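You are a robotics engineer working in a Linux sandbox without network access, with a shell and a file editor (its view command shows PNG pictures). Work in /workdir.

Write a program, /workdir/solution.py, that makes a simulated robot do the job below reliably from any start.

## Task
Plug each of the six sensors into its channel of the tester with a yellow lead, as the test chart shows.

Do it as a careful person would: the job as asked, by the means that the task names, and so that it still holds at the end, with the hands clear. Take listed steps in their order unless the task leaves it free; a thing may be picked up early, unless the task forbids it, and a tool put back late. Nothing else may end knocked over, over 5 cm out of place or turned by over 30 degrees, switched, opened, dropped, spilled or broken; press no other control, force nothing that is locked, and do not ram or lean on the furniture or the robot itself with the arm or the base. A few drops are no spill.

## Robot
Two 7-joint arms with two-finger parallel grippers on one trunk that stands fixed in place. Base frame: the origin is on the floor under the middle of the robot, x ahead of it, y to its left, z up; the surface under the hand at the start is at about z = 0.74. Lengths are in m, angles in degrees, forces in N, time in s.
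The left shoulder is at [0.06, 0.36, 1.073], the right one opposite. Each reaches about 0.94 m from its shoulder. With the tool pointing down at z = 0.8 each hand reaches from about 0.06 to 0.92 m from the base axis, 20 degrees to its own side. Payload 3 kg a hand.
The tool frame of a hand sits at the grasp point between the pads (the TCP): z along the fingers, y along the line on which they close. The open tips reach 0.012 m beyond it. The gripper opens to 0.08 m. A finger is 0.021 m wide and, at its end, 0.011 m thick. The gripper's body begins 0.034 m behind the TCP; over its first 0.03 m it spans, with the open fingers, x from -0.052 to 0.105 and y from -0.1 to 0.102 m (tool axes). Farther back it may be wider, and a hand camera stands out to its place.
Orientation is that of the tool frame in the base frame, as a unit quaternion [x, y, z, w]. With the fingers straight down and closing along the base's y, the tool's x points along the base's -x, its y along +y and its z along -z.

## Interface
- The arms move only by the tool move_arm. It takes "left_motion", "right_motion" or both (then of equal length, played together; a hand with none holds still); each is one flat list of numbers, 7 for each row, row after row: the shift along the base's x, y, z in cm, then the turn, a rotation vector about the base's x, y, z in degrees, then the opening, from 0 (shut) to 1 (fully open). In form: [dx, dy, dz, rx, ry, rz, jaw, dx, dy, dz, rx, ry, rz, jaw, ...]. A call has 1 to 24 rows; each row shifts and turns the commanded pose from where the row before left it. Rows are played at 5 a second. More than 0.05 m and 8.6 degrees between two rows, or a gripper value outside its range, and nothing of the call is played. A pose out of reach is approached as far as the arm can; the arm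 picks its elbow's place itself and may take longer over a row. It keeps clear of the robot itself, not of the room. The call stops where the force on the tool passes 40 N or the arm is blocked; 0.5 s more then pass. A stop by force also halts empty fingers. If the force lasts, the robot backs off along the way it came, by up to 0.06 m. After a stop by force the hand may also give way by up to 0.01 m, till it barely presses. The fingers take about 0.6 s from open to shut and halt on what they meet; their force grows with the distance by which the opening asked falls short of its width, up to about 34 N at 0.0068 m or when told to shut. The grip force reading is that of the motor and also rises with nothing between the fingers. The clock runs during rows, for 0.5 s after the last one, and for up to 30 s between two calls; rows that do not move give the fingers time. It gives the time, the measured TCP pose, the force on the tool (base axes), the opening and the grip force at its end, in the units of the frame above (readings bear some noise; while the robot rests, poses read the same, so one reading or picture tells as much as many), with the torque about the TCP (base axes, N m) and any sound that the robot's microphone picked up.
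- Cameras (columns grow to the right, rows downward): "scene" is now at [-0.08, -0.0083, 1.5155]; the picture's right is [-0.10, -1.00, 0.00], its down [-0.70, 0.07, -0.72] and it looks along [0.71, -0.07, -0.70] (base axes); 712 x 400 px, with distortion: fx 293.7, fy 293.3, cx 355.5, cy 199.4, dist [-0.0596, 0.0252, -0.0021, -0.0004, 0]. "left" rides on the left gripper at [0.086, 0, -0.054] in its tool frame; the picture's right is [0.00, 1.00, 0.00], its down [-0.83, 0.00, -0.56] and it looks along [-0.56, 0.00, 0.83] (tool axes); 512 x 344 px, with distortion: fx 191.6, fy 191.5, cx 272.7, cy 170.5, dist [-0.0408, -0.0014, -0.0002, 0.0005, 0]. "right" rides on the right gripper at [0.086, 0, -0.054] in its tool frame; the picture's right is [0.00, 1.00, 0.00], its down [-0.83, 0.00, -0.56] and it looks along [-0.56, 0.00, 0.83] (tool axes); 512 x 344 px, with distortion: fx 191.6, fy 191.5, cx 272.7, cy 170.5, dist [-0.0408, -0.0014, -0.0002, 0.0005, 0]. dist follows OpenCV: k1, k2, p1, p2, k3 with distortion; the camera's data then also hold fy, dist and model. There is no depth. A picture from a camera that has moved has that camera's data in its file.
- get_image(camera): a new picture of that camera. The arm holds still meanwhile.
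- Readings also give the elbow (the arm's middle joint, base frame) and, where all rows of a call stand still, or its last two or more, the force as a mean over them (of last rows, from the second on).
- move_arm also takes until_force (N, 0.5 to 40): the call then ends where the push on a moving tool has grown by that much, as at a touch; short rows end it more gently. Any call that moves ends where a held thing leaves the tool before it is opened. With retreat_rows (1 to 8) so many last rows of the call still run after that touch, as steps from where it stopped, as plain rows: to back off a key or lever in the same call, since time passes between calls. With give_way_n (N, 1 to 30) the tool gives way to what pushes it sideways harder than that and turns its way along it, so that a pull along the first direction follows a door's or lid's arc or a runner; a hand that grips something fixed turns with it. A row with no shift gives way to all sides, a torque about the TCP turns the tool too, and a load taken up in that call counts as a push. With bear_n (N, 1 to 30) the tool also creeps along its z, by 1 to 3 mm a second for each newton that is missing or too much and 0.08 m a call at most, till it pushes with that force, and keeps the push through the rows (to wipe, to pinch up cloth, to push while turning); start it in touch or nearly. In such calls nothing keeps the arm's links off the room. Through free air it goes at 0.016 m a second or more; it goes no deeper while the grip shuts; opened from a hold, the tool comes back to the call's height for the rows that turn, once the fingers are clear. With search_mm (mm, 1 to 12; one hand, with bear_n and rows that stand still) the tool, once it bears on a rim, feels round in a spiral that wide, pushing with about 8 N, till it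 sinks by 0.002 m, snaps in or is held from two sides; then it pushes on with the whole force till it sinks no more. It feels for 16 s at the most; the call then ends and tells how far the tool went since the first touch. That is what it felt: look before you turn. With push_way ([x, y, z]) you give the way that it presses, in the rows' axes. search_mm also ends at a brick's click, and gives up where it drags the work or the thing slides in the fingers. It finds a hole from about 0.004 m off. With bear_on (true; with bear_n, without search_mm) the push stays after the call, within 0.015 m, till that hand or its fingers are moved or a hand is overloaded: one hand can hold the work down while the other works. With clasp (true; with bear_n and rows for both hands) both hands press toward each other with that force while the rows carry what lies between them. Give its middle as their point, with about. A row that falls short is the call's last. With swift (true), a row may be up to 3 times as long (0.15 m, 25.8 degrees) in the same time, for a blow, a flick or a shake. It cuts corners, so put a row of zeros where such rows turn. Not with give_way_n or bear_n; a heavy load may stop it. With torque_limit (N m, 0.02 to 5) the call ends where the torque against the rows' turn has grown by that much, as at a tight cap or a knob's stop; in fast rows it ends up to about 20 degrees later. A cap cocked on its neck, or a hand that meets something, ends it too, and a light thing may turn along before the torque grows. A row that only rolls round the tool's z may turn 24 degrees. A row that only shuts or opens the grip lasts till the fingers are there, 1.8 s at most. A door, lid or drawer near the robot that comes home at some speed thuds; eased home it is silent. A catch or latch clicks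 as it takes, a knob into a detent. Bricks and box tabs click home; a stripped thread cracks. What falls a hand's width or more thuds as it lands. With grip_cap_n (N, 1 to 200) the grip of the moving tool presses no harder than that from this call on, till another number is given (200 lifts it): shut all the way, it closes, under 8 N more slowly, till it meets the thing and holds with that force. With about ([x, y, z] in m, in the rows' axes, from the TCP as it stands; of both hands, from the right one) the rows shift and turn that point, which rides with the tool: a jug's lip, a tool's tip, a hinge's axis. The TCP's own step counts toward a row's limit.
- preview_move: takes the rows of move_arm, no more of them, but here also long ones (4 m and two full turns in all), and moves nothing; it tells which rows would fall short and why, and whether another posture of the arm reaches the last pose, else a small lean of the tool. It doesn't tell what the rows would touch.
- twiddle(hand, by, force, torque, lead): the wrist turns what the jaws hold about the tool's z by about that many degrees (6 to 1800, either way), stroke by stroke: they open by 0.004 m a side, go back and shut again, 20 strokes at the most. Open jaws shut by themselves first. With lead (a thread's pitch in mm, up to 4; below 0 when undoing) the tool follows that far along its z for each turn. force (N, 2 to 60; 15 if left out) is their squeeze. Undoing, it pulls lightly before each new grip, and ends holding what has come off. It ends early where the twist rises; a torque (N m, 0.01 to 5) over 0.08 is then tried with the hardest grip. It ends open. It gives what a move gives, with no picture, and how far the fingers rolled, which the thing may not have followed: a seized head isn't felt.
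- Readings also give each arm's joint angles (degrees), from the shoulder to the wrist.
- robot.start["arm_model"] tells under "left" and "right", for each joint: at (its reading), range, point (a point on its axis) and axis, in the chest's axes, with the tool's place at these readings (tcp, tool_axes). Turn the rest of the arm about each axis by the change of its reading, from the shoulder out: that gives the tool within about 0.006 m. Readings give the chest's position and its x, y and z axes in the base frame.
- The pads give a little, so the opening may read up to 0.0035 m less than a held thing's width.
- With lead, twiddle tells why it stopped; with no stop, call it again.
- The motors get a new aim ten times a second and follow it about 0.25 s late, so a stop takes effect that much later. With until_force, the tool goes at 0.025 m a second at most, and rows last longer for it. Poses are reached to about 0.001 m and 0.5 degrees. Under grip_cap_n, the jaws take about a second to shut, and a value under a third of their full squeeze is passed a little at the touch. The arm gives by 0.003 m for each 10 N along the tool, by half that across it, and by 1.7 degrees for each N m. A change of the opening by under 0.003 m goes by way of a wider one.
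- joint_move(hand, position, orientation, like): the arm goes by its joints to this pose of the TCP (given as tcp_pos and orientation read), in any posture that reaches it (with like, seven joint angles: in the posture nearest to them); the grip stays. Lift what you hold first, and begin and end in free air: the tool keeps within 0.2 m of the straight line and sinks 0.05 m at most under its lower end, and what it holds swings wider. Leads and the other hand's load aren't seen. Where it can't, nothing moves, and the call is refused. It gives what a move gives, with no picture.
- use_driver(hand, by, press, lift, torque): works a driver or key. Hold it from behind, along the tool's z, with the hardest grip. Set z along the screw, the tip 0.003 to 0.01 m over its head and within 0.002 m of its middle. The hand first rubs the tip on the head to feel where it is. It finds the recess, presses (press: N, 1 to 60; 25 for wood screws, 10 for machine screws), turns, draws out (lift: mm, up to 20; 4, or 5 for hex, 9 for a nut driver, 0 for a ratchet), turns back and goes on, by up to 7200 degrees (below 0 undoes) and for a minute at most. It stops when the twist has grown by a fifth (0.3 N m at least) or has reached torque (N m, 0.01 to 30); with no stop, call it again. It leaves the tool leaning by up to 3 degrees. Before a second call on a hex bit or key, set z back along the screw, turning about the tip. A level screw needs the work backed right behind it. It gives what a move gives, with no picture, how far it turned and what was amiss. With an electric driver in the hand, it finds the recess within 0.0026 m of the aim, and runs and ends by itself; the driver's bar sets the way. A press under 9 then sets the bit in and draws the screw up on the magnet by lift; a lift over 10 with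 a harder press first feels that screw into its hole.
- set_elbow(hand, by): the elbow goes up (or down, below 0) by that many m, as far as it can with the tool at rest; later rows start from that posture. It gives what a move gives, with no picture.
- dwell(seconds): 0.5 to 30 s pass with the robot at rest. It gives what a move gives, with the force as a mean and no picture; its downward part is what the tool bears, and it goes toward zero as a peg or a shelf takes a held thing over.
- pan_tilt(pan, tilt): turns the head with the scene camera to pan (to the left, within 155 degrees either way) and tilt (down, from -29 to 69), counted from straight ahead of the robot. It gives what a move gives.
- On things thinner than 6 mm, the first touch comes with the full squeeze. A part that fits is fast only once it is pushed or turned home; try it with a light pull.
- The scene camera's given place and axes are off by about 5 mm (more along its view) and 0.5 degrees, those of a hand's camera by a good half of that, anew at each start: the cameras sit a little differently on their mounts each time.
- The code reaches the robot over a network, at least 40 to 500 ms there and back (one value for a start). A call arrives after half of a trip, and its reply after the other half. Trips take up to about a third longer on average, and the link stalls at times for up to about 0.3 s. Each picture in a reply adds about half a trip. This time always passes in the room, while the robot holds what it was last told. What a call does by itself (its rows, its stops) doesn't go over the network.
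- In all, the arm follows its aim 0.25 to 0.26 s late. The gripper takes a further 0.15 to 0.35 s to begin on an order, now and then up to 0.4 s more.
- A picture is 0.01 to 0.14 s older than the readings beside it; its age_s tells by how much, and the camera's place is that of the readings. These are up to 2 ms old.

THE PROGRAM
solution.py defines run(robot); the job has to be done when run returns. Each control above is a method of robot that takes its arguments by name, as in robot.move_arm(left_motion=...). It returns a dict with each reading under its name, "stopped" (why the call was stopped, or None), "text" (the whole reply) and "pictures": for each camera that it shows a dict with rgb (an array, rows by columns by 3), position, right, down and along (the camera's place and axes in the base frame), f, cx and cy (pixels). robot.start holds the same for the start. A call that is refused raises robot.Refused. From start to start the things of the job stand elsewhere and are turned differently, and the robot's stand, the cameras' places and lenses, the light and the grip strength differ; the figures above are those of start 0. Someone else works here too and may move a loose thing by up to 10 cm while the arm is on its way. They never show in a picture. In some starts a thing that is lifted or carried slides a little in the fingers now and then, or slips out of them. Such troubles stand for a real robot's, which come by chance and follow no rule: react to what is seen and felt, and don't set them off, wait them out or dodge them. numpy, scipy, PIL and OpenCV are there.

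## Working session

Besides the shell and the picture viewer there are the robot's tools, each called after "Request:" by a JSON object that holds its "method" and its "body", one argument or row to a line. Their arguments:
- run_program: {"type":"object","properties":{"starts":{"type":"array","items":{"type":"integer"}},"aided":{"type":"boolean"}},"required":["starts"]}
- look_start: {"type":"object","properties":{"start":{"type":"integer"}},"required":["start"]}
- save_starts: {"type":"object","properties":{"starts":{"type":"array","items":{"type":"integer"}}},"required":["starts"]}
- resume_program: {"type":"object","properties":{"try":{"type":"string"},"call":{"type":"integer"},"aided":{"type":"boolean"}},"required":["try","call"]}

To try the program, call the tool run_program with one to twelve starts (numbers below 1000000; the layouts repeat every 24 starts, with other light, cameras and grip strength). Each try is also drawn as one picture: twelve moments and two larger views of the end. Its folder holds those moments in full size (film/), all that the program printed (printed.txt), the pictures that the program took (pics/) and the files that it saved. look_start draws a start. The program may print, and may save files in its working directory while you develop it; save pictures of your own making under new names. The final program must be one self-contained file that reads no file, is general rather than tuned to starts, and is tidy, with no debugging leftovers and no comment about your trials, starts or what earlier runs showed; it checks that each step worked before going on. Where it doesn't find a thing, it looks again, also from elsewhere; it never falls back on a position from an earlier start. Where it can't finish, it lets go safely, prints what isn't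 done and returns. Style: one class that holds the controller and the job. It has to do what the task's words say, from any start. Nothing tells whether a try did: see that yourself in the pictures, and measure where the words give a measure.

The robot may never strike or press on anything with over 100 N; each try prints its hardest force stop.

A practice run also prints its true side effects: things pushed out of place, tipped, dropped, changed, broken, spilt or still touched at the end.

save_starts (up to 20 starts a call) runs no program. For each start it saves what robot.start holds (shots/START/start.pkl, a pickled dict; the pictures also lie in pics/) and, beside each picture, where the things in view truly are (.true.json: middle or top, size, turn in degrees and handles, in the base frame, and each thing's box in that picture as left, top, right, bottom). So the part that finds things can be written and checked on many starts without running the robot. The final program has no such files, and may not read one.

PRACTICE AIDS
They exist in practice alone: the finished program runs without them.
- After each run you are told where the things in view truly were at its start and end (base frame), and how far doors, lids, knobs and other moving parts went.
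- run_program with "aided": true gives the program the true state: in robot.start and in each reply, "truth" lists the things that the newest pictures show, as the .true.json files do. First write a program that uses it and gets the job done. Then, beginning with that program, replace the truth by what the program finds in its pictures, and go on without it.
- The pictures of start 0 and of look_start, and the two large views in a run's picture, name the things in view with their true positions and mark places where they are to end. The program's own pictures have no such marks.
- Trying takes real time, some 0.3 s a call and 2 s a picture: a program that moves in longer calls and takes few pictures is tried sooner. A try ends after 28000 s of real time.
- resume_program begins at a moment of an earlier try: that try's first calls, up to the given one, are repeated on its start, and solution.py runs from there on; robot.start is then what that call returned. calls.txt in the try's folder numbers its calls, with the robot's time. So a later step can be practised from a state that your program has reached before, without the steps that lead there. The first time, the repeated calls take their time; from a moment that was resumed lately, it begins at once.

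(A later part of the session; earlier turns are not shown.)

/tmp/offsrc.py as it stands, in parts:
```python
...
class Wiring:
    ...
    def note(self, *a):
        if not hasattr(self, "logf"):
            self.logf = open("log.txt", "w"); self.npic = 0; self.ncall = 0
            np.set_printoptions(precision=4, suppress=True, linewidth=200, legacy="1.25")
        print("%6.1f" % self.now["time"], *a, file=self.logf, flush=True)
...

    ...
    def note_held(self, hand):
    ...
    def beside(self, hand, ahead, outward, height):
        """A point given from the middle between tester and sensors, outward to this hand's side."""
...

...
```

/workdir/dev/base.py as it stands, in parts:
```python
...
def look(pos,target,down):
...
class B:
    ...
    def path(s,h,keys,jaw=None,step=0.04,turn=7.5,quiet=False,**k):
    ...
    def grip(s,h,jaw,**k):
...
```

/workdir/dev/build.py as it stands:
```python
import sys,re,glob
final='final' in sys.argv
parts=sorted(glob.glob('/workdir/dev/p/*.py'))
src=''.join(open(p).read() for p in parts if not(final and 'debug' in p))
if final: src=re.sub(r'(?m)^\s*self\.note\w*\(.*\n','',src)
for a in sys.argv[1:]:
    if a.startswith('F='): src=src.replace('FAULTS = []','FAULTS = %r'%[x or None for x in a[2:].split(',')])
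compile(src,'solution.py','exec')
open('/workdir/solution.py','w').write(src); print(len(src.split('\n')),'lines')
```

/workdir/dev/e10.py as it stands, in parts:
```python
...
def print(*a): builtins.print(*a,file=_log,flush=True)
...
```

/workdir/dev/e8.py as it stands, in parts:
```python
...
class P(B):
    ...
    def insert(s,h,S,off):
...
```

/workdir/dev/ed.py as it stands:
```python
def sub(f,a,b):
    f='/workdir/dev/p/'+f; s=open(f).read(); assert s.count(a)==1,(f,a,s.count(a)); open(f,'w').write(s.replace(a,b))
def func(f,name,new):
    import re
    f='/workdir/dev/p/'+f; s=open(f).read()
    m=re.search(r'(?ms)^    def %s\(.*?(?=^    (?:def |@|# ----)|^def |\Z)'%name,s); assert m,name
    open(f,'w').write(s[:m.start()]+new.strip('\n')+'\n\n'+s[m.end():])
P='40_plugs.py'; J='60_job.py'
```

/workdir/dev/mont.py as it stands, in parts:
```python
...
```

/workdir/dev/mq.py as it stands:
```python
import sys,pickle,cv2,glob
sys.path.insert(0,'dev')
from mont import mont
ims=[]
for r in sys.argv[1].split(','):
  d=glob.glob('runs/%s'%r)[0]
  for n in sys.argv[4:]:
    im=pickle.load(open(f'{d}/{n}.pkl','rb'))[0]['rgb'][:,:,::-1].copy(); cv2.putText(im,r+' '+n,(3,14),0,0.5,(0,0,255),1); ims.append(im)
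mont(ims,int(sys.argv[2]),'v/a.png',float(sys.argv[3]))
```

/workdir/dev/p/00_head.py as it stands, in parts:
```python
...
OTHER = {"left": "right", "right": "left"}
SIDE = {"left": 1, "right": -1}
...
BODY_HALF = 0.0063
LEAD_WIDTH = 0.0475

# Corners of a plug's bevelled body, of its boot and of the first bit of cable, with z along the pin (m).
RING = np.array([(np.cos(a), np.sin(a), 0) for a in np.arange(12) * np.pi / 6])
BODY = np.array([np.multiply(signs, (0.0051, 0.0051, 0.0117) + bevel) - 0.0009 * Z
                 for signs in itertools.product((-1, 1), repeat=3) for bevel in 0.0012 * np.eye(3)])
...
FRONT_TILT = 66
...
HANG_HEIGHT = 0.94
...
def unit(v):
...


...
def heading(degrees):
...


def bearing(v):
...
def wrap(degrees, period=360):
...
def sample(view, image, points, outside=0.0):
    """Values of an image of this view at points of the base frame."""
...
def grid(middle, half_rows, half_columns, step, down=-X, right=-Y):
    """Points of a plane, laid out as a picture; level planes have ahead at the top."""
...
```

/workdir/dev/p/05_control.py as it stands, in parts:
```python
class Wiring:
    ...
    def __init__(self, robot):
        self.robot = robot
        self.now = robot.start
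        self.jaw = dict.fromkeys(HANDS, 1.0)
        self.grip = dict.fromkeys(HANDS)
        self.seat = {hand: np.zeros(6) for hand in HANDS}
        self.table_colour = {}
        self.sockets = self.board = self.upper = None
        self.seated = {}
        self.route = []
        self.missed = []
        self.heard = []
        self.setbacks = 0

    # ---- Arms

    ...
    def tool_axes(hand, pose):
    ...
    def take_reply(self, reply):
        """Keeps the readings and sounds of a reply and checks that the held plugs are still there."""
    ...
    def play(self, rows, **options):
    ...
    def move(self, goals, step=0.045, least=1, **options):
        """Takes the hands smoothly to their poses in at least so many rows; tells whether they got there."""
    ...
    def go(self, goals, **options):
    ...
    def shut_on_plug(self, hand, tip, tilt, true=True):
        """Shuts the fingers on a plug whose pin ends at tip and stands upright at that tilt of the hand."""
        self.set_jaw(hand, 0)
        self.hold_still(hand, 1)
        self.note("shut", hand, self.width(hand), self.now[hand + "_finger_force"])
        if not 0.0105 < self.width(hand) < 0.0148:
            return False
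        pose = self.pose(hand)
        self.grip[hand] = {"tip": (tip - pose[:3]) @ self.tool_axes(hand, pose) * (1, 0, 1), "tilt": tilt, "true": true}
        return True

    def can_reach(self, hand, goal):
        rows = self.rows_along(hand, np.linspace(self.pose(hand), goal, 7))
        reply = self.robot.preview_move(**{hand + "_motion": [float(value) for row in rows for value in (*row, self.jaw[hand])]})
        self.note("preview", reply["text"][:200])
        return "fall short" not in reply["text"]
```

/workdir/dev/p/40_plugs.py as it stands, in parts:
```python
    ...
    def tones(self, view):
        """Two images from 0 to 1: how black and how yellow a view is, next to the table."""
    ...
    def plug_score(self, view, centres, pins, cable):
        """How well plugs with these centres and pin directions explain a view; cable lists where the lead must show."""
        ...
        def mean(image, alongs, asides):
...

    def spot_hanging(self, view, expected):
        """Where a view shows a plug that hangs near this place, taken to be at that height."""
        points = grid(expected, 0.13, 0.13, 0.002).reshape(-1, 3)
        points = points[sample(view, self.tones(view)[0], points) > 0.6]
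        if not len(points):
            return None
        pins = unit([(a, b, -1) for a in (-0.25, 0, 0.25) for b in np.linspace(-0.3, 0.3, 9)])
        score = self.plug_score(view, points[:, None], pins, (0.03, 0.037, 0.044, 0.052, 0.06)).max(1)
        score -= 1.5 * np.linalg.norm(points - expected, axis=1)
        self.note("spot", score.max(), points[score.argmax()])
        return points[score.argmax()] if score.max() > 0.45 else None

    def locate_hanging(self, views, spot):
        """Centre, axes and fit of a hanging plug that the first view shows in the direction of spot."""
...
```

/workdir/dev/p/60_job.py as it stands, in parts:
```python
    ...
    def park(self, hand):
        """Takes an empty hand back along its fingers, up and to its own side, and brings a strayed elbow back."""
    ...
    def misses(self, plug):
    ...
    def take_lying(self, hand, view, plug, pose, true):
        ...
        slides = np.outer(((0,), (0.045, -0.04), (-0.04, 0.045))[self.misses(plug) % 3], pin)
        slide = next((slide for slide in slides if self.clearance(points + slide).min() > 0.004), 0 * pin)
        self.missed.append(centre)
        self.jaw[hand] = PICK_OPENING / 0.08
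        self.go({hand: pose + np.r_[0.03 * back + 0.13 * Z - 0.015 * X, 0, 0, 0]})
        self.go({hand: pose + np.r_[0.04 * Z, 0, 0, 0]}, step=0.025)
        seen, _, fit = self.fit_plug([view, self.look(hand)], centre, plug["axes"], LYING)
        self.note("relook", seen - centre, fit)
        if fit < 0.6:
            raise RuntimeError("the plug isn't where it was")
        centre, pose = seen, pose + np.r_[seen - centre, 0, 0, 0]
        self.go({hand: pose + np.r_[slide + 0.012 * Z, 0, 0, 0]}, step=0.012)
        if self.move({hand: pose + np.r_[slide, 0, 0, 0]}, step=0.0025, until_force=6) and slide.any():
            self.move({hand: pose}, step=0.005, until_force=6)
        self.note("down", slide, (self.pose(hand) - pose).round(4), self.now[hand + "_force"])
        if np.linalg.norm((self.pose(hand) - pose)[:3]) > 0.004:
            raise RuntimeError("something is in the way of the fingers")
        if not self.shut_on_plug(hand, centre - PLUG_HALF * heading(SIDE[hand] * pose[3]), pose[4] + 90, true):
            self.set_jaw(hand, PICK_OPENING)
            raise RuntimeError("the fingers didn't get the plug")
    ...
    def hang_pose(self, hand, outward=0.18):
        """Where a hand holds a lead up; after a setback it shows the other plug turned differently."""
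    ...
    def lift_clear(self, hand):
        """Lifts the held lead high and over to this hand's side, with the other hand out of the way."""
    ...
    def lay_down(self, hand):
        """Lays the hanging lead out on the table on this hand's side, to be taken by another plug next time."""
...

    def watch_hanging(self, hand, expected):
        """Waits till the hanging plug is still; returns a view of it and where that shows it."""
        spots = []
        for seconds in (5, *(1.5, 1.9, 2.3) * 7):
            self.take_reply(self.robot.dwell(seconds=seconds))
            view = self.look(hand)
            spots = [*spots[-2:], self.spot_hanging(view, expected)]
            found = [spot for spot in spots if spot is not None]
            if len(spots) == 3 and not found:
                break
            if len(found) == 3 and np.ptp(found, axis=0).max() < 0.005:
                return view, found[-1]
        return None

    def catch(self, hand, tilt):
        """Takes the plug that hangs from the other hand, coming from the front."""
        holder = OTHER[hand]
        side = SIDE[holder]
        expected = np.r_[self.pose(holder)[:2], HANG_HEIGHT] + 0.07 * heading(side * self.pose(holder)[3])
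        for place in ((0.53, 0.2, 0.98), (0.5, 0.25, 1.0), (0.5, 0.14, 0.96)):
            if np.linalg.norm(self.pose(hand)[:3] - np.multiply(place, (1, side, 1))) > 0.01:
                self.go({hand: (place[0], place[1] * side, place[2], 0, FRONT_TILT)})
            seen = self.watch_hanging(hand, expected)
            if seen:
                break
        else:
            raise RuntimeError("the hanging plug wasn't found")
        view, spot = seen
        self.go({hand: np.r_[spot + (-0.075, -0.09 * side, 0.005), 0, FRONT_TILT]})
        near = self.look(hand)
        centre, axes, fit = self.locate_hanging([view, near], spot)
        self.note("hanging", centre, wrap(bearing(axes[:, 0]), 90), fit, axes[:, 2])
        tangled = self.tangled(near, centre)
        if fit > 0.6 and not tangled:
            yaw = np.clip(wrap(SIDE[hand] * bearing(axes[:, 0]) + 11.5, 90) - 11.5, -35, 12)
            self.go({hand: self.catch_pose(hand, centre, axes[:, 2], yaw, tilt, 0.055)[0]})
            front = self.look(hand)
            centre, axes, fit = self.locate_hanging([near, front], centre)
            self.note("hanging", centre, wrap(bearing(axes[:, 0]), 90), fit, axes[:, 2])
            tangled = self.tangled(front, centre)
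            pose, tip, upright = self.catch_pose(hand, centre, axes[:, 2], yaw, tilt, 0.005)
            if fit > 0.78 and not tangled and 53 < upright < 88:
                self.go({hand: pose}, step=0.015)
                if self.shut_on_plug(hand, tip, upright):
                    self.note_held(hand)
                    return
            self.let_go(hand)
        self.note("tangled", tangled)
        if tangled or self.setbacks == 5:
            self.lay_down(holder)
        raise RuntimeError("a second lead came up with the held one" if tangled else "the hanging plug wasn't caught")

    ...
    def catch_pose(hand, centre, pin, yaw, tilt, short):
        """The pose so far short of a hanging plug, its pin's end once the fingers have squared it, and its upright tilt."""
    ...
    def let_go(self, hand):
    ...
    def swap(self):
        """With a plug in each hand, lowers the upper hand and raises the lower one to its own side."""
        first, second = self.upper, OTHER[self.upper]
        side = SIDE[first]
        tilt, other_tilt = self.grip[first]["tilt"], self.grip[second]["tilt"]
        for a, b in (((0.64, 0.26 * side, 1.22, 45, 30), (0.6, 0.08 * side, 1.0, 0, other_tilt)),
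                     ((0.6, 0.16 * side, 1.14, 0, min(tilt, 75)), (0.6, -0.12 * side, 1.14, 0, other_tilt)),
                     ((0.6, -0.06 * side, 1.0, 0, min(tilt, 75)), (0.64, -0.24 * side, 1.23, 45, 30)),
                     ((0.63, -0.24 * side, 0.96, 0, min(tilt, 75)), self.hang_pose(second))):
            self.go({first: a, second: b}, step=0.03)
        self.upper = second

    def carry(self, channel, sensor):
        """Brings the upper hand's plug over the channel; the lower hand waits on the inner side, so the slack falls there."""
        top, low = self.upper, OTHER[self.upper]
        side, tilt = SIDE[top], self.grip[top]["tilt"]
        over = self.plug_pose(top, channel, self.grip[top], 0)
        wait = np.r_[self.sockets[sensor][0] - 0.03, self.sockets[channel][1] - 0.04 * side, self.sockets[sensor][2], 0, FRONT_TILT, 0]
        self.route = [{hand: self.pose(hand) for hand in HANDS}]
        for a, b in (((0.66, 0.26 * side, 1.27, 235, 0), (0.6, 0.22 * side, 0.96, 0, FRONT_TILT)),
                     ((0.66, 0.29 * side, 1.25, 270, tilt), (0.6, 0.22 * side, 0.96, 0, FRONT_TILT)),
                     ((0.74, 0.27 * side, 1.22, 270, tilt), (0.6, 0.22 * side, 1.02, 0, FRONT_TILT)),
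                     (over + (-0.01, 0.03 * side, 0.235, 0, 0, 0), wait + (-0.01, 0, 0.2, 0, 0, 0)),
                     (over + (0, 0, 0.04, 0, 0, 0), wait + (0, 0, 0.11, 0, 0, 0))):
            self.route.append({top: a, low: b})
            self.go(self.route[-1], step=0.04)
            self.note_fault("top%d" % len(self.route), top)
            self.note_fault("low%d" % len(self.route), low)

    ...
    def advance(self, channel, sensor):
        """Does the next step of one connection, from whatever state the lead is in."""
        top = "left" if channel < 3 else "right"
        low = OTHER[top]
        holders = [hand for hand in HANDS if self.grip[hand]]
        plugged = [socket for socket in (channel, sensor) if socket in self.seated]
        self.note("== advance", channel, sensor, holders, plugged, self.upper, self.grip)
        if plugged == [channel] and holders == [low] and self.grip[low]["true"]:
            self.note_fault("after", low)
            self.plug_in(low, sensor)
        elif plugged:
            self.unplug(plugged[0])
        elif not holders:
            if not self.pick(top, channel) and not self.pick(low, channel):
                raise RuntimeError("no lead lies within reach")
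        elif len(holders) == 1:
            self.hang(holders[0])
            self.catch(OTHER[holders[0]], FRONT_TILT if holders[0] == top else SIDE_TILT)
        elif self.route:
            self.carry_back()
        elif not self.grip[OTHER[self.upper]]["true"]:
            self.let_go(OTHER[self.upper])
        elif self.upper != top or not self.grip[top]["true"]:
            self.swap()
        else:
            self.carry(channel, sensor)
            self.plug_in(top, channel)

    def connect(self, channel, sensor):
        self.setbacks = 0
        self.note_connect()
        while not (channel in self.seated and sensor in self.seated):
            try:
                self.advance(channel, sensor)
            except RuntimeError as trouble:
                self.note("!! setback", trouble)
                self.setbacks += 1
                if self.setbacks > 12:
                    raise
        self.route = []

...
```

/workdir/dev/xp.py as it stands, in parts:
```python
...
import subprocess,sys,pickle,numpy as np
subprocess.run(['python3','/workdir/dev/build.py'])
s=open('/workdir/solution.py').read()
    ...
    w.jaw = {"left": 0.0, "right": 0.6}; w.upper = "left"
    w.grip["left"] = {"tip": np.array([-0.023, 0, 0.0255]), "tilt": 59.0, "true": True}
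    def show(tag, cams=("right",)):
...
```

```bash
cd /workdir/dev; cp -r p p_030; cat > /tmp/e.py <<'EOF'
import sys; sys.path.insert(0,'/workdir/dev')
from ed import *
sub('00_head.py','''LEAD_WIDTH = 0.0475
''','''LEAD_WIDTH = 0.0475

# Weight of a lead (N).
LEAD_WEIGHT = 0.31
''')
func(P,'tangled','''
    def cable_below(self, view, centre):
        """Whether a view shows a cable running down from a hanging plug."""
        face = grid(centre - 0.025 * Z, 0.045, 0.035, 0.0005, -Z, unit(np.cross(Z, centre - view["place"])))
        cables = ndimage.binary_opening(sample(view, self.tones(view)[1], face) > 0.6, np.ones((9, 5)))
        self.note("below", cables.any(1).mean())
        return cables.any(1).mean() > 0.85
''')
sub('05_control.py','''{"tip": (tip - pose[:3]) @ self.tool_axes(hand, pose) * (1, 0, 1), "tilt": tilt, "true": true}''','''{"tip": (tip - pose[:3]) @ self.tool_axes(hand, pose) * (1, 0, 1), "tilt": tilt, "true": true, "shaken": False}''')
sub('05_control.py','''    def can_reach(self''','''    def bears_second_lead(self, hand):
        """Weighs what hangs from a hand, for as long as the noise leaves the answer in doubt."""
        excess = []
        while len(excess) < 6 and abs(sum(excess)) <= 0.11 * np.sqrt(len(excess)):
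            self.take_reply(self.robot.dwell(seconds=6))
            excess.append(-self.now[hand + "_mean force"][2] - 1.5 * LEAD_WEIGHT)
        self.note("weigh", hand, np.round(np.add(excess, 1.5 * LEAD_WEIGHT), 2).tolist())
        return sum(excess) > 0

    def can_reach(self''')
sub(J,'''    def watch_hanging(self''','''    def untangle(self, hand):
        """Shakes a second lead off the held one, low over the table; the next time, lays both down."""
        if self.grip[hand]["shaken"]:
            self.lay_down(hand)
        else:
            self.grip[hand]["shaken"] = True
            self.park(OTHER[hand])
            for tilt in (0, -50):
                self.go({hand: np.r_[self.beside(hand, -0.03, 0.26, 1.27), 90, tilt]}, step=0.03)
                self.play({hand: np.outer((-7, 7) * 4 + (0,), (0, 0, 1, 0, 0, 0))}, swift=True)
        raise RuntimeError("a second lead came up with the held one")

    def watch_hanging(self''')
sub(J,'''(5, *(1.5, 1.9, 2.3) * 7)''','''(0.5, *(1.5, 1.9, 2.3) * 7)''')
func(J,'catch','''
    def catch(self, hand, tilt):
        """Takes the plug that hangs from the other hand, coming from the front."""
        holder = OTHER[hand]
        side = SIDE[holder]
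        if self.bears_second_lead(holder):
            self.untangle(holder)
        expected = np.r_[self.pose(holder)[:2], HANG_HEIGHT] + 0.07 * heading(side * self.pose(holder)[3])
        for place in ((0.53, 0.2, 0.98), (0.5, 0.25, 1.0), (0.5, 0.14, 0.96)):
            if np.linalg.norm(self.pose(hand)[:3] - np.multiply(place, (1, side, 1))) > 0.01:
                self.go({hand: (place[0], place[1] * side, place[2], 0, FRONT_TILT)})
            seen = self.watch_hanging(hand, expected)
            if seen:
                break
        else:
            raise RuntimeError("the hanging plug wasn't found")
        view, spot = seen
        self.go({hand: np.r_[spot + (-0.075, -0.09 * side, 0.005), 0, FRONT_TILT]})
        near = self.look(hand)
        centre, axes, fit = self.locate_hanging([view, near], spot)
        self.note("hanging", centre, wrap(bearing(axes[:, 0]), 90), fit, axes[:, 2])
        if self.cable_below(near, centre):
            self.untangle(holder)
        if fit > 0.6:
            yaw = np.clip(wrap(SIDE[hand] * bearing(axes[:, 0]) + 11.5, 90) - 11.5, -35, 12)
            self.go({hand: self.catch_pose(hand, centre, axes[:, 2], yaw, tilt, 0.055)[0]})
            centre, axes, fit = self.locate_hanging([near, self.look(hand)], centre)
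            self.note("hanging", centre, wrap(bearing(axes[:, 0]), 90), fit, axes[:, 2])
            pose, tip, upright = self.catch_pose(hand, centre, axes[:, 2], yaw, tilt, 0.005)
            if fit > 0.78 and 53 < upright < 88:
                self.go({hand: pose}, step=0.015)
                if self.shut_on_plug(hand, tip, upright):
                    self.note_held(hand)
                    return
            self.let_go(hand)
        raise RuntimeError("the hanging plug wasn't caught")
''')
sub(J,'''        elif len(holders) == 1:
            self.hang''','''        elif len(holders) == 1 and self.grip[holders[0]]["tries"] == 4:
            self.lift_clear(holders[0])
            self.lay_down(holders[0])
        elif len(holders) == 1:
            self.grip[holders[0]]["tries"] += 1
            self.hang''')
sub('05_control.py','''"true": true, "shaken": False}''','''"true": true, "tries": 0, "shaken": False}''')
sub(J,'self.setbacks > 12','self.setbacks > 20')
EOF
python3 /tmp/e.py; sed -i 's/"tilt": 59.0, "true": True}/"tilt": 59.0, "true": True, "tries": 0, "shaken": False}/' xp.py; cd ..; cat > dev/x1.txt <<'EOF'
w.connect(2, 6)
w.connect(1, 9)
w.connect(0, 7)
print(w.seated)
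EOF
python3 dev/xp.py dev/x1.txt runs/032_start2070/p012.pkl; sed -n '/def read_chart/,/def read_sens/p' dev/p/30_chart.py | grep -n board
```

```text
1178 lines
2:        """The channel for each colour, from two views; also notes where the board stands."""
40:        self.board = middle, np.column_stack([down, right, np.cross(down, right)]), np.array([3.9 * pitch, 5.1 * pitch, 0.004])
```

Request:
{"method": "resume_program", "body": {
  "try": "032_start2070",
  "call": 38,
  "aided": true
}}

```text
start 2070: the program crashed; ended at 939 s after 415 calls; force stops 0; side effects: none; picture: runs/036_start2070/film.png
truly, at the start (base frame, m): test lead middle [0.602, 0.345, 0.743]; test plug middle [0.585, 0.226, 0.747], turned 100.0 degrees; test plug middle [0.633, 0.229, 0.747], turned 79.0 degrees; test lead middle [0.762, 0.313, 0.744]; test plug middle [0.681, 0.225, 0.747], turned 140.0 degrees; test plug middle [0.722, 0.2, 0.747], turned 177.0 degrees; test lead middle [0.788, 0.322, 0.746]; test plug middle [0.766, 0.198, 0.747], turned 88.0 degrees; test plug middle [0.812, 0.213, 0.747], turned 111.0 degrees; test lead middle [0.571, -0.4, 0.743]; test plug middle [0.61, -0.287, 0.747], turned -97.0 degrees; test plug middle [0.651, -0.311, 0.747], turned -126.0 degrees; test lead middle [0.689, -0.343, 0.743]; test plug middle [0.698, -0.224, 0.747], turned -100.0 degrees; test plug middle [0.744, -0.237, 0.747], turned -119.0 degrees; test lead middle [0.835, -0.395, 0.743]
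truly, at the end (base frame, m): test lead middle [0.717, 0.036, 0.813]; test plug middle [0.65, 0.09, 0.817], turned -91.0 degrees; test plug middle [0.78, -0.006, 0.817], turned -91.0 degrees; test lead middle [0.675, 0.335, 0.759]; test plug middle [0.755, 0.412, 0.747], turned 55.0 degrees; test plug middle [0.667, 0.199, 0.752], turned -113.0 degrees; test lead middle [0.729, -0.058, 0.898]; test plug middle [0.779, 0.042, 0.817], turned 90.0 degrees; test plug middle [0.65, -0.054, 0.817], turned -90.0 degrees; test lead middle [0.571, -0.4, 0.743]; test plug middle [0.61, -0.287, 0.747], turned -97.0 degrees; test plug middle [0.651, -0.311, 0.747], turned -126.0 degrees; test lead middle [0.689, -0.343, 0.743]; test plug middle [0.698, -0.224, 0.747], turned -100.0 degrees; test plug middle [0.744, -0.237, 0.747], turned -119.0 degrees; test lead middle [0.835, -0.395, 0.743]
112 !! setback a second lead came up with the held one
152 !! setback a second lead came up with the held one
466 !! setback the hanging plug wasn't caught
498 !! setback the hanging plug wasn't caught
522 !! setback the hanging plug wasn't caught
548 !! setback the hanging plug wasn't caught
595 !! setback the plug isn't where it was
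663 !! setback the hanging plug wasn't caught
686 !! setback the hanging plug wasn't caught
712 !! setback the hanging plug wasn't caught
738 !! setback the hanging plug wasn't caught
780 !! setback the plug isn't where it was
794 !! setback the plug isn't where it was
809 !! setback the plug isn't where it was
823 !! setback the plug isn't where it was
837 !! setback the plug isn't where it was
852 !! setback the plug isn't where it was
866 !! setback the plug isn't where it was
881 !! setback the plug isn't where it was
895 !! setback the plug isn't where it was
910 !! setback the plug isn't where it was
924 !! setback the plug isn't where it was
939 !! setback the plug isn't where it was
Traceback (most recent call last):
  File "solution.py", line 1188, in run
    w.connect(0, 7)
    ~~~~~~~~~^^^^^^
  File "solution.py", line 1099, in connect
    self.advance(channel, sensor)
    ~~~~~~~~~~~~^^^^^^^^^^^^^^^^^
  File "solution.py", line 1075, in advance
    if not self.pick(top, channel) and not self.pick(low, channel):
           ~~~~~~~~~^^^^^^^^^^^^^^
  File "solution.py", line 799, in pick
    self.take_lying(hand, view, plug, pose, true)
    ~~~~~~~~~~~~~~~^^^^^^^^^^^^^^^^^^^^^^^^^^^^^^
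  File "solution.py", line 818, in take_lying
    raise RuntimeError("the plug isn't where it was")
RuntimeError: the plug isn't where it was
```

```bash
cd /workdir; d=runs/036_start2070; grep "weigh" $d/log.txt | cut -c1-60 | tr '\n' ';'; echo; grep -v "moved\|>>\|preview\|HELD\|advance\|weigh" $d/log.txt | cut -c1-200 | awk '$1>425 && $1<530 || $1>570 && $1<670 || $1>765 && $1<800' | head -70
```

```text
  94.6 weigh left [0.63]; 127.3 weigh left [0.68]; 193.0 weigh left [0.24]; 319.4 weigh left [0.28]; 450.8 weigh left [0.22]; 482.3 weigh left [0.26]; 514.2 weigh left [0.32]; 540.6 weigh left [0.27]; 647.2 weigh left [0.3]; 678.8 weigh left [0.32]; 704.4 weigh left [0.27]; 730.0 weigh left [0.32];
 451.9   pic 22 right [([0.66, 0.177, 1.297], -88.0, 59), ([0.666, 0.248, 1.012], 59.0, 24)]
 451.9 spot 0.41496396 [0.5737 0.1518 0.94  ]
 454.1   pic 23 right [([0.66, 0.177, 1.297], -88.0, 59), ([0.666, 0.248, 1.012], 59.0, 24)]
 454.1 spot 0.42058 [0.5877 0.1398 0.94  ]
 456.9   pic 24 right [([0.66, 0.177, 1.297], -88.0, 59), ([0.666, 0.248, 1.012], 59.0, 24)]
 456.9 spot 0.42343932 [0.5737 0.1518 0.94  ]
 459.3   pic 25 right [([0.66, 0.177, 1.297], -88.0, 59), ([0.666, 0.248, 1.012], 59.0, 24)]
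 459.3 spot 0.55908865 [0.5797 0.1578 0.94  ]
 461.6   pic 26 right [([0.66, 0.177, 1.297], -88.0, 59), ([0.666, 0.248, 1.012], 59.0, 24)]
 461.6 spot 0.56127304 [0.5797 0.1578 0.94  ]
 464.2   pic 27 right [([0.66, 0.177, 1.297], -89.0, 59), ([0.666, 0.248, 1.012], 59.0, 24)]
 464.2 spot 0.5413499 [0.5797 0.1578 0.94  ]
 466.5   pic 28 right [([0.66, 0.177, 1.297], -89.0, 59), ([0.666, 0.248, 1.012], 59.0, 24)]
 466.5 hanging [0.5978 0.1435 0.9124] -40.16547705757503 0.09728771967678074 [ 0.2215 -0.1686 -0.9605]
 466.5 below 0.0
 466.5 !! setback the hanging plug wasn't caught
 483.4   pic 29 right [([0.661, 0.176, 1.296], -74.0, 59), ([0.65, 0.246, 1.011], 74.0, 24)]
 483.4 spot 0.45707336 [0.5876 0.1409 0.94  ]
 485.6   pic 30 right [([0.661, 0.176, 1.296], -74.0, 59), ([0.65, 0.246, 1.011], 74.0, 24)]
 485.6 spot 0.4718465 [0.5876 0.1409 0.94  ]
 488.3   pic 31 right [([0.661, 0.176, 1.296], -74.0, 59), ([0.65, 0.246, 1.011], 74.0, 24)]
 488.3 spot 0.453501 [0.7716 0.2849 0.94  ]
 491.3   pic 32 right [([0.661, 0.176, 1.296], -74.0, 59), ([0.65, 0.246, 1.011], 74.0, 24)]
 491.3 spot 0.4783859 [0.5876 0.1409 0.94  ]
 493.6   pic 33 right [([0.661, 0.176, 1.296], -74.0, 59), ([0.65, 0.246, 1.011], 74.0, 24)]
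 493.6 spot 0.4702973 [0.5876 0.1409 0.94  ]
 496.2   pic 34 right [([0.661, 0.176, 1.296], -74.0, 59), ([0.65, 0.246, 1.011], 74.0, 24)]
 496.2 spot 0.45571992 [0.5876 0.1409 0.94  ]
 498.1   pic 35 right [([0.661, 0.176, 1.295], -74.0, 59), ([0.65, 0.246, 1.011], 74.0, 24)]
 498.1 hanging [0.6179 0.1173 0.8852] -43.364690242747116 0.12325652471868331 [ 0.2586 -0.1097 -0.9597]
 498.1 below 0.0
 498.1 !! setback the hanging plug wasn't caught
 515.3   pic 36 right [([0.662, 0.177, 1.296], -59.0, 60), ([0.635, 0.241, 1.011], 89.0, 24)]
 515.3 spot 0.6773434 [0.7493 0.2849 0.94  ]
 517.6   pic 37 right [([0.662, 0.177, 1.296], -59.0, 60), ([0.635, 0.241, 1.011], 89.0, 24)]
 517.6 spot 0.705939 [0.7493 0.2849 0.94  ]
 520.2   pic 38 right [([0.662, 0.177, 1.296], -59.0, 60), ([0.635, 0.241, 1.011], 89.0, 24)]
 520.2 spot 0.67010146 [0.7493 0.2849 0.94  ]
 522.2   pic 39 right [([0.662, 0.177, 1.296], -59.0, 60), ([0.649, 0.237, 1.011], 90.0, 28)]
 522.2 hanging [0.7103 0.274  0.9682] 29.62652860384928 0.09251576814449358 [-0.0285  0.4058 -0.9135]
 522.2 below 0.0
 522.2 !! setback the hanging plug wasn't caught
 589.8   pic 44 left []
 589.8 plans [(19.9, array([0.6679, 0.1666]), 0.89, array([ 80., -31.,   0.]), True), (21.8, array([0.7601, 0.3667]), 0.99, array([205., -31.,   0.]), True)] 3
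 595.2   pic 45 left []
 595.2 relook [-0.0013 -0.0023  0.    ] 0.5526120768016642
 595.2 !! setback the plug isn't where it was
 604.6   pic 46 left []
 604.6 plans [(21.9, array([0.7602, 0.3664]), 0.98, array([205., -31.,   0.]), True), (22.9, array([0.6678, 0.1661]), 0.9, array([ 80., -31.,   0.]), True)] 3
 614.1   pic 47 left []
 614.1 relook [-0.0004  0.0016  0.    ] 0.8936800064036546
 618.0 down [ 0.  0. -0.] [ 0.0006 -0.0001  0.0012  0.4173 -0.0322  0.0152] [-0.3, 0.4, -0.5]
 620.2 shut left 0.0125 35.0
 648.3   pic 48 right [([0.638, 0.244, 1.01], 124.0, 21), ([0.66, 0.179, 1.3], -92.0, 70)]
 648.3 spot 0.4081677 [0.5879 0.1406 0.94  ]
 650.5   pic 49 right [([0.638, 0.244, 1.01], 124.0, 21), ([0.66, 0.179, 1.3], -92.0, 70)]
 650.5 spot 0.41355821 [0.5879 0.1406 0.94  ]
 653.2   pic 50 right [([0.638, 0.244, 1.01], 124.0, 21), ([0.66, 0.179, 1.3], -92.0, 70)]
 653.2 spot 0.42103294 [0.7459 0.2846 0.94  ]
 655.6   pic 51 right [([0.638, 0.244, 1.01], 124.0, 21), ([0.66, 0.179, 1.3], -92.0, 70)]
 655.6 spot 0.5561963 [0.7379 0.2406 0.94  ]
 657.9   pic 52 right [([0.638, 0.244, 1.01], 124.0, 21), ([0.66, 0.179, 1.3], -92.0, 70)]
 657.9 spot 0.55612653 [0.7379 0.2406 0.94  ]
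 660.5   pic 53 right [([0.638, 0.244, 1.01], 124.0, 21), ([0.66, 0.179, 1.3], -92.0, 70)]
 660.5 spot 0.55352294 [0.7379 0.2406 0.94  ]
 662.8   pic 54 right [([0.64, 0.244, 1.01], 124.0, 24), ([0.66, 0.179, 1.3], -92.0, 70)]
 662.8 hanging [0.7719 0.2368 0.9263] -4.593625211912332 0.1633408250731152 [ 0.62    0.4797 -0.6209]
 662.8 below 0.08839779005524862
 662.8 !! setback the hanging plug wasn't caught
 775.4   pic 67 left []
```

```bash
cd /workdir; OMP_NUM_THREADS=1 python3 dev/mq.py '036_start2070' 4 0.75 p000 p001 p019 p020 p021 p022 p026 p044 p045 p067 p068 p070;  grep -v "moved\|>>\|preview\|HELD\|advance\|weigh" runs/036_start2070/log.txt | cut -c1-200 | awk '$1>765 && $1<800'
```

```text
 775.4   pic 67 left []
 775.4 plans [(29.0, array([0.6695, 0.197 ]), 0.92, array([ 91., -31.,   0.]), True)] 2
 780.3   pic 68 left []
 780.3 relook [-0.0004 -0.0054  0.    ] 0.33852729604823195
 780.3 !! setback the plug isn't where it was
 789.7   pic 69 left []
 789.7 plans [(32.1, array([0.6691, 0.1967]), 0.93, array([ 90., -31.,   0.]), True)] 3
 794.5   pic 70 left []
 794.5 relook [ 0.0002 -0.0056  0.    ] 0.3229620045534025
 794.5 !! setback the plug isn't where it was
```

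View /workdir/v/a.png

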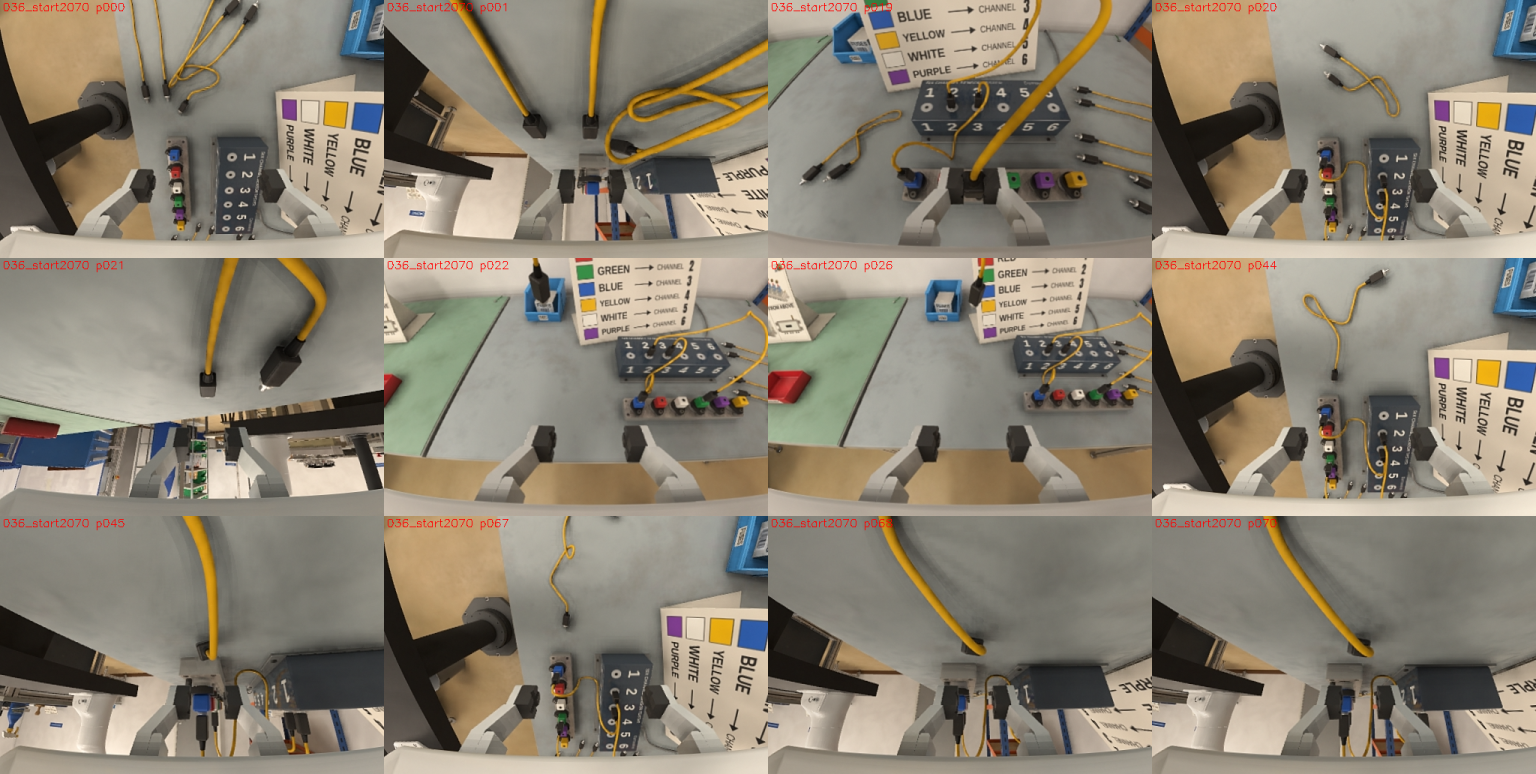

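```bash
cd /workdir; grep -h " spot " runs/030_start21{18,42,66,67}/log.txt runs/023*/log.txt | awk '{print int($3*20)/20}' | sort -n | uniq -c; grep -h -B1 " spot 0\.[0-6]" runs/023*/log.txt | cut -c1-160 | head -12; grep -h " spot " runs/023*/log.txt | awk '{gsub(/[][]/," "); print int($4*100)/100, ($5>0?int($5*100):-int(-$5*100))/100}' | sort | uniq -c | sort -rn | head -20
```

```text
      1 0.4
      6 0.5
      4 0.55
      1 0.6
      2 0.7
      1 0.8
      8 0.85
      7 0.9
    313 0.95
 208.9 spot 0.8634891 [0.6417 0.2906 0.94  ]
 208.9 spot 0.5729263 [0.6697 0.2366 0.94  ]
 208.9 spot 0.40025625 [0.6437 0.2106 0.94  ]
--
 195.6   pic 21 right []
 195.6 spot 0.5296585 [0.6018 0.224  0.94  ]
 195.6 spot 0.5436186 [0.6418 0.25   0.94  ]
 195.6 spot 0.5530505 [0.6438 0.25   0.94  ]
--
 199.7   pic 24 right []
 199.7 spot 0.56725144 [0.6458 0.24   0.94  ]
 199.7 spot 0.5451404 [0.6458 0.24   0.94  ]
     67 0.65 -0.25
     57 0.65 0.25
     22 0.64 0.24
     18 0.65 0.24
     12 0.66 -0.25
     11 0.65 -0.24
      9 0.64 -0.25
      9 0.64 -0.24
      7 0.66 0.25
      6 0.67 -0.25
      6 0.63 -0.24
      5 0.64 0.25
      3 0.66 0.24
      3 0.65 0.26
      3 0.64 0.22
      2 0.67 -0.24
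      2 0.64 0.26
      2 0.63 0.25
      2 0.63 0.23
      2 0.62 -0.19
```

```bash
cd /workdir/dev; cat > /tmp/e.py <<'EOF'
import sys; sys.path.insert(0,'/workdir/dev')
from ed import *
func(P,'spot_hanging','''
    def spot_hanging(self, view, expected):
        """Where a view shows a plug that hangs near this place, or higher up on a lead with a loop in it."""
        points = np.reshape([grid(expected + rise * Z, 0.09, 0.09, 0.002) for rise in (0, 0.035, 0.07, 0.105)], (-1, 3))
        points = points[sample(view, self.tones(view)[0], points) > 0.6]
        if not len(points):
            return None
        pins = unit([(a, b, -1) for a in (-0.3, 0, 0.3) for b in np.linspace(-0.45, 0.45, 13)])
        score = self.plug_score(view, points[:, None], pins, (0.03, 0.037, 0.044, 0.052)).max(1)
        score -= 1.5 * np.linalg.norm((points - expected)[:, :2], axis=1) + points[:, 2] - expected[2]
        self.note("spot", score.max(), points[score.argmax()])
        return points[score.argmax()] if score.max() > 0.48 else None
''')
sub('05_control.py','''        self.setbacks = 0
''','''        self.setbacks = 0
        self.lower_height = HANG_HEIGHT
''')
sub('05_control.py','''"tries": 0, "shaken": False}''','''"tries": 0}''')
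func(J,'untangle','''
    def shake(self, hand):
        """Shakes the held lead low over the table, so that a second one that came up with it falls off."""
        self.park(OTHER[hand])
        for tilt in (0, -50):
            self.go({hand: np.r_[self.beside(hand, -0.03, 0.26, 1.27), 90, tilt]}, step=0.03)
            self.play({hand: np.outer((-7, 7) * 4 + (0,), (0, 0, 1, 0, 0, 0))}, swift=True)

    def pull_apart(self):
        """Parts two hitched leads: draws out the one that the lower hand has got, or else pulls the upper one straight."""
        top, low = self.upper, OTHER[self.upper]
        pose = self.pose(low)
        goals = {top: (0.6, 0.45 * SIDE[top], 1.35, 90, 0), low: np.r_[self.beside(top, -0.05, 0.24, 0.84), 0, FRONT_TILT]}
        if not self.move(goals, step=0.02, until_force=4):
            self.move({top: self.hang_pose(top), low: pose}, step=0.02)
        self.let_go(low)
''')
func(J,'catch','''
    def catch(self, hand, tilt):
        """Takes the plug that hangs from the other hand, coming from the front, once that lead hangs alone."""
        holder = OTHER[hand]
        tangled = self.bears_second_lead(holder)
        shaken = self.grip[holder]["tries"] % 2 == 0
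        if shaken or not tangled:
            near, centre, axes, fit = self.find_hanging(hand)
            tangled = tangled or self.cable_below(near, centre)
            if fit > 0.6 and (shaken or not tangled) and self.take_hanging(hand, tilt, near, centre, axes):
                if not tangled:
                    return
                self.pull_apart()
        if tangled and not shaken:
            self.shake(holder)
        raise RuntimeError("a second lead came up with the held one" if tangled else "the hanging plug wasn't caught")

    def find_hanging(self, hand):
        """Looks at the plug that hangs from the other hand; returns the nearer view and the plug's centre, axes and fit."""
        side, holder = SIDE[OTHER[hand]], self.pose(OTHER[hand])
        expected = np.r_[holder[:2], HANG_HEIGHT] + 0.07 * heading(side * holder[3])
        for place in ((0.53, 0.2, 0.98), (0.52, 0.23, 1.06), (0.5, 0.14, 0.96)):
            if np.linalg.norm(self.pose(hand)[:3] - np.multiply(place, (1, side, 1))) > 0.01:
                self.go({hand: (place[0], place[1] * side, place[2], 0, FRONT_TILT)})
            seen = self.watch_hanging(hand, expected)
            if seen:
                view, spot = seen
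                self.go({hand: np.r_[spot + (-0.075, -0.09 * side, 0.005), 0, FRONT_TILT]})
                near = self.look(hand)
                return near, *self.locate_hanging([view, near], spot)
        raise RuntimeError("the hanging plug wasn't found")

    def take_hanging(self, hand, tilt, view, centre, axes):
        """Looks at a hanging plug once more from close by and grips it; tells whether that worked."""
        self.note("hanging", centre, wrap(bearing(axes[:, 0]), 90), axes[:, 2])
        yaw = np.clip(wrap(SIDE[hand] * bearing(axes[:, 0]) + 11.5, 90) - 11.5, -35, 12)
        self.go({hand: self.catch_pose(hand, centre, axes[:, 2], yaw, tilt, 0.055)[0]})
        centre, axes, fit = self.locate_hanging([view, self.look(hand)], centre)
        self.note("hanging", centre, wrap(bearing(axes[:, 0]), 90), fit, axes[:, 2])
        pose, tip, upright = self.catch_pose(hand, centre, axes[:, 2], yaw, tilt, 0.005)
        if fit > 0.78 and 53 < upright < 88:
            self.go({hand: pose}, step=0.015)
            if self.shut_on_plug(hand, tip, upright):
                self.lower_height = max(centre[2], HANG_HEIGHT)
                self.note_held(hand)
                return True
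        self.let_go(hand)
        return False
''')
sub(J,'''((0.63, -0.24 * side, 0.96, 0, min(tilt, 75)), self.hang_pose(second))''','''((0.63, -0.24 * side, self.lower_height + 0.02, 0, min(tilt, 75)), self.hang_pose(second))''')
sub(J,'''        for a, b in (((0.66, 0.26 * side, 1.27, 235, 0), (0.6, 0.22 * side, 0.96, 0, FRONT_TILT)),
                     ((0.66, 0.29 * side, 1.25, 270, tilt), (0.6, 0.22 * side, 0.96, 0, FRONT_TILT)),''','''        below = (0.6, 0.22 * side, self.lower_height + 0.02, 0, FRONT_TILT)
        for a, b in (((0.66, 0.26 * side, 1.27, 235, 0), below),
                     ((0.66, 0.29 * side, 1.25, 270, tilt), below),''')
sub(J,'''        if fit < 0.6:
            raise RuntimeError("the plug isn't where it was")
        centre, pose = seen, pose + np.r_[seen - centre, 0, 0, 0]
''','''        if fit > 0.6:
            centre, pose = seen, pose + np.r_[seen - centre, 0, 0, 0]
        elif self.misses(plug) > 1:
            # It has stayed in its place, so it lies propped up and will sit aslant in the fingers.
            true = False
        else:
            raise RuntimeError("the plug isn't where it was")
''')
sub(J,'''["tries"] == 4''','''["tries"] == 6''')
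EOF
python3 /tmp/e.py; sed -i 's/, "shaken": False}/}/' xp.py; cd ..; cat > dev/x1.txt <<'EOF'
w.grip["left"]["tries"] = 1
w.connect(2, 6)
print(w.seated)
EOF
python3 dev/xp.py dev/x1.txt runs/032_start2070/p012.pkl
```

```text
1200 lines
```

Request:
{"method": "resume_program", "body": {
  "try": "032_start2070",
  "call": 38,
  "aided": true
}}

```text
start 2070: the program ran to its end; ended at 458 s after 153 calls; force stops 0; side effects: none; picture: runs/037_start2070/film.png
truly, at the start (base frame, m): test lead middle [0.602, 0.345, 0.743]; test plug middle [0.585, 0.226, 0.747], turned 100.0 degrees; test plug middle [0.633, 0.229, 0.747], turned 79.0 degrees; test lead middle [0.762, 0.313, 0.744]; test plug middle [0.681, 0.225, 0.747], turned 140.0 degrees; test plug middle [0.722, 0.2, 0.747], turned 177.0 degrees; test lead middle [0.788, 0.322, 0.746]; test plug middle [0.766, 0.198, 0.747], turned 88.0 degrees; test plug middle [0.812, 0.213, 0.747], turned 111.0 degrees; test lead middle [0.571, -0.4, 0.743]; test plug middle [0.61, -0.287, 0.747], turned -97.0 degrees; test plug middle [0.651, -0.311, 0.747], turned -126.0 degrees; test lead middle [0.689, -0.343, 0.743]; test plug middle [0.698, -0.224, 0.747], turned -100.0 degrees; test plug middle [0.744, -0.237, 0.747], turned -119.0 degrees; test lead middle [0.835, -0.395, 0.743]
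truly, at the end (base frame, m): test lead middle [0.718, 0.036, 0.814]; test plug middle [0.65, 0.09, 0.817], turned -90.0 degrees; test plug middle [0.78, -0.007, 0.818], turned -91.0 degrees; test lead middle [0.691, 0.239, 0.749]; test plug middle [0.742, 0.356, 0.747], turned 117.0 degrees; test plug middle [0.659, 0.202, 0.748], turned 1.0 degrees; test lead middle [0.67, 0.316, 0.768]; test plug middle [0.605, 0.458, 0.747], turned 170.0 degrees; test plug middle [0.759, 0.294, 0.747], turned -103.0 degrees; test lead middle [0.571, -0.4, 0.743]; test plug middle [0.61, -0.287, 0.747], turned -97.0 degrees; test plug middle [0.651, -0.311, 0.747], turned -126.0 degrees; test lead middle [0.689, -0.343, 0.743]; test plug middle [0.698, -0.224, 0.747], turned -100.0 degrees; test plug middle [0.744, -0.237, 0.747], turned -119.0 degrees; test lead middle [0.835, -0.395, 0.743]
126 !! setback a second lead came up with the held one
168 !! setback a second lead came up with the held one
206 !! setback a second lead came up with the held one
249 !! setback a second lead came up with the held one
306 !! setback a second lead came up with the held one
{2: 'left', 6: 'right'}
```

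```bash
cd /workdir; grep -v "moved\|preview\|advance" runs/037_start2070/log.txt | cut -c1-210 | awk '$1<340' | grep -v "heard: *$" | head -70
```

```text
  79.6 go
  94.6 weigh left [0.63]
  95.6   pic 0 right [([0.659, 0.197, 0.992], -137.0, 3), ([0.66, 0.176, 1.297], 89.0, 62), ([0.675, 0.232, 0.967], -116.0, 1), ([0.653, 0.255, 0.979], -121.0, 1)]
  95.6 spot 0.95866656 [0.6599 0.2546 0.975 ]
  98.1   pic 1 right [([0.659, 0.197, 0.992], -137.0, 3), ([0.66, 0.176, 1.297], 89.0, 62), ([0.675, 0.232, 0.967], -116.0, 1), ([0.653, 0.255, 0.979], -121.0, 1)]
  98.1 spot 0.95829177 [0.6579 0.2546 0.975 ]
 100.9   pic 2 right [([0.659, 0.197, 0.992], -137.0, 3), ([0.66, 0.176, 1.297], 89.0, 62), ([0.675, 0.232, 0.967], -116.0, 1), ([0.653, 0.255, 0.979], -121.0, 1)]
 100.9 spot 0.959 [0.6599 0.2546 0.975 ]
 102.5   pic 3 right [([0.659, 0.197, 0.992], -137.0, 3), ([0.66, 0.176, 1.297], 89.0, 62), ([0.675, 0.232, 0.967], -116.0, 1), ([0.653, 0.255, 0.979], -121.0, 1)]
 102.5 hanging [0.653  0.2546 0.9813] -31.6247974641956 [-0.0065  0.0023 -1.    ]
 105.5   pic 4 right [([0.659, 0.197, 0.992], -137.0, 3), ([0.66, 0.176, 1.297], 89.0, 62), ([0.675, 0.232, 0.967], -116.0, 1), ([0.653, 0.255, 0.979], -121.0, 1)]
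 105.5 hanging [0.6534 0.2549 0.9811] -30.674253480960118 0.9538152243394552 [ 0.0039  0.0098 -0.9999]
 110.8 shut right 0.0127 34.7
 110.8   pic 5 right [([0.659, 0.197, 0.992], -137.0, 3), ([0.66, 0.176, 1.297], 89.0, 62), ([0.675, 0.232, 0.967], -114.0, 2), ([0.652, 0.257, 0.979], -102.0, 1)]
 110.8 HELD right true-mine [-1.5  0.7 -2.1] tilt 1 yaw -102.0
 126.2 !! setback a second lead came up with the held one
 150.5 weigh left [0.6]
 168.4 !! setback a second lead came up with the held one
 184.1 weigh left [0.59]
 185.1   pic 6 right [([0.655, 0.201, 0.951], -125.0, 2), ([0.662, 0.177, 1.297], 119.0, 66), ([0.631, 0.187, 0.992], 176.0, 11)]
 185.1 spot 0.91724133 [0.6653 0.203  0.94  ]
 187.6   pic 7 right [([0.655, 0.201, 0.951], -125.0, 2), ([0.662, 0.177, 1.297], 119.0, 66), ([0.631, 0.187, 0.992], 176.0, 11)]
 187.6 spot 0.91724133 [0.6653 0.203  0.94  ]
 190.3   pic 8 right [([0.655, 0.201, 0.951], -125.0, 2), ([0.662, 0.177, 1.297], 119.0, 66), ([0.631, 0.187, 0.992], 176.0, 11)]
 190.3 spot 0.91724133 [0.6653 0.203  0.94  ]
 191.9   pic 9 right [([0.655, 0.201, 0.951], -125.0, 2), ([0.663, 0.176, 1.297], 119.0, 66), ([0.631, 0.187, 0.992], 176.0, 11)]
 191.9 hanging [0.6555 0.2004 0.9537] 44.275161010901286 [-0.0089 -0.0448 -0.999 ]
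 195.5   pic 10 right [([0.655, 0.201, 0.951], -125.0, 2), ([0.662, 0.177, 1.297], 119.0, 66), ([0.631, 0.187, 0.992], 176.0, 11)]
 195.5 hanging [0.6475 0.1941 0.9627] -21.97033290811218 0.7907504473335523 [-0.1832 -0.1853 -0.9655]
 202.9 shut right 0.0095 35.2
 206.1 !! setback a second lead came up with the held one
 228.4 weigh left [0.56, 0.75]
 249.1 !! setback a second lead came up with the held one
 271.6 weigh left [0.52, 0.61]
 272.6   pic 11 right [([0.671, 0.201, 0.951], -168.0, 2), ([0.658, 0.176, 1.297], 69.0, 66), ([0.644, 0.216, 0.974], 108.0, 13), ([0.699, 0.229, 0.858], 51.0, 3)]
 272.6 spot 0.96579474 [0.6898 0.2241 0.94  ]
 274.9   pic 12 right [([0.671, 0.201, 0.951], -168.0, 2), ([0.658, 0.176, 1.297], 69.0, 66), ([0.644, 0.216, 0.974], 108.0, 13), ([0.699, 0.229, 0.858], 51.0, 3)]
 274.9 spot 0.9662686 [0.6878 0.2241 0.94  ]
 277.6   pic 13 right [([0.671, 0.201, 0.951], -168.0, 2), ([0.658, 0.176, 1.297], 69.0, 66), ([0.644, 0.216, 0.974], 108.0, 13), ([0.699, 0.229, 0.858], 51.0, 3)]
 277.6 spot 0.9658264 [0.6878 0.2241 0.94  ]
 279.6   pic 14 right [([0.671, 0.201, 0.951], -168.0, 2), ([0.658, 0.176, 1.297], 69.0, 66), ([0.644, 0.216, 0.974], 108.0, 13), ([0.699, 0.229, 0.858], 51.0, 3)]
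 279.6 hanging [0.6439 0.2153 0.9759] 18.49590451195229 [ 0.1886 -0.1519 -0.9702]
 283.1   pic 15 right [([0.671, 0.201, 0.951], -168.0, 2), ([0.658, 0.176, 1.297], 69.0, 66), ([0.644, 0.216, 0.974], 108.0, 13), ([0.699, 0.229, 0.858], 51.0, 3)]
 283.1 hanging [0.6438 0.215  0.9761] 20.02458847671828 0.9386139725326086 [ 0.192  -0.1491 -0.97  ]
 290.2 shut right 0.0126 35.0
 290.2   pic 16 right [([0.673, 0.196, 0.951], -170.0, 2), ([0.658, 0.176, 1.297], 69.0, 66), ([0.645, 0.214, 0.974], 111.0, 9), ([0.699, 0.229, 0.858], 51.0, 3)]
 290.2 HELD right true-mine [ 0.8  0.  -2.1] tilt 9 yaw 111.0
 305.7 !! setback a second lead came up with the held one
 330.9   >> stopped in row 14 (left hand): the force on the tool changed by as much as was asked; the commanded pose now lies on the row's line, as far along as the tool got
```

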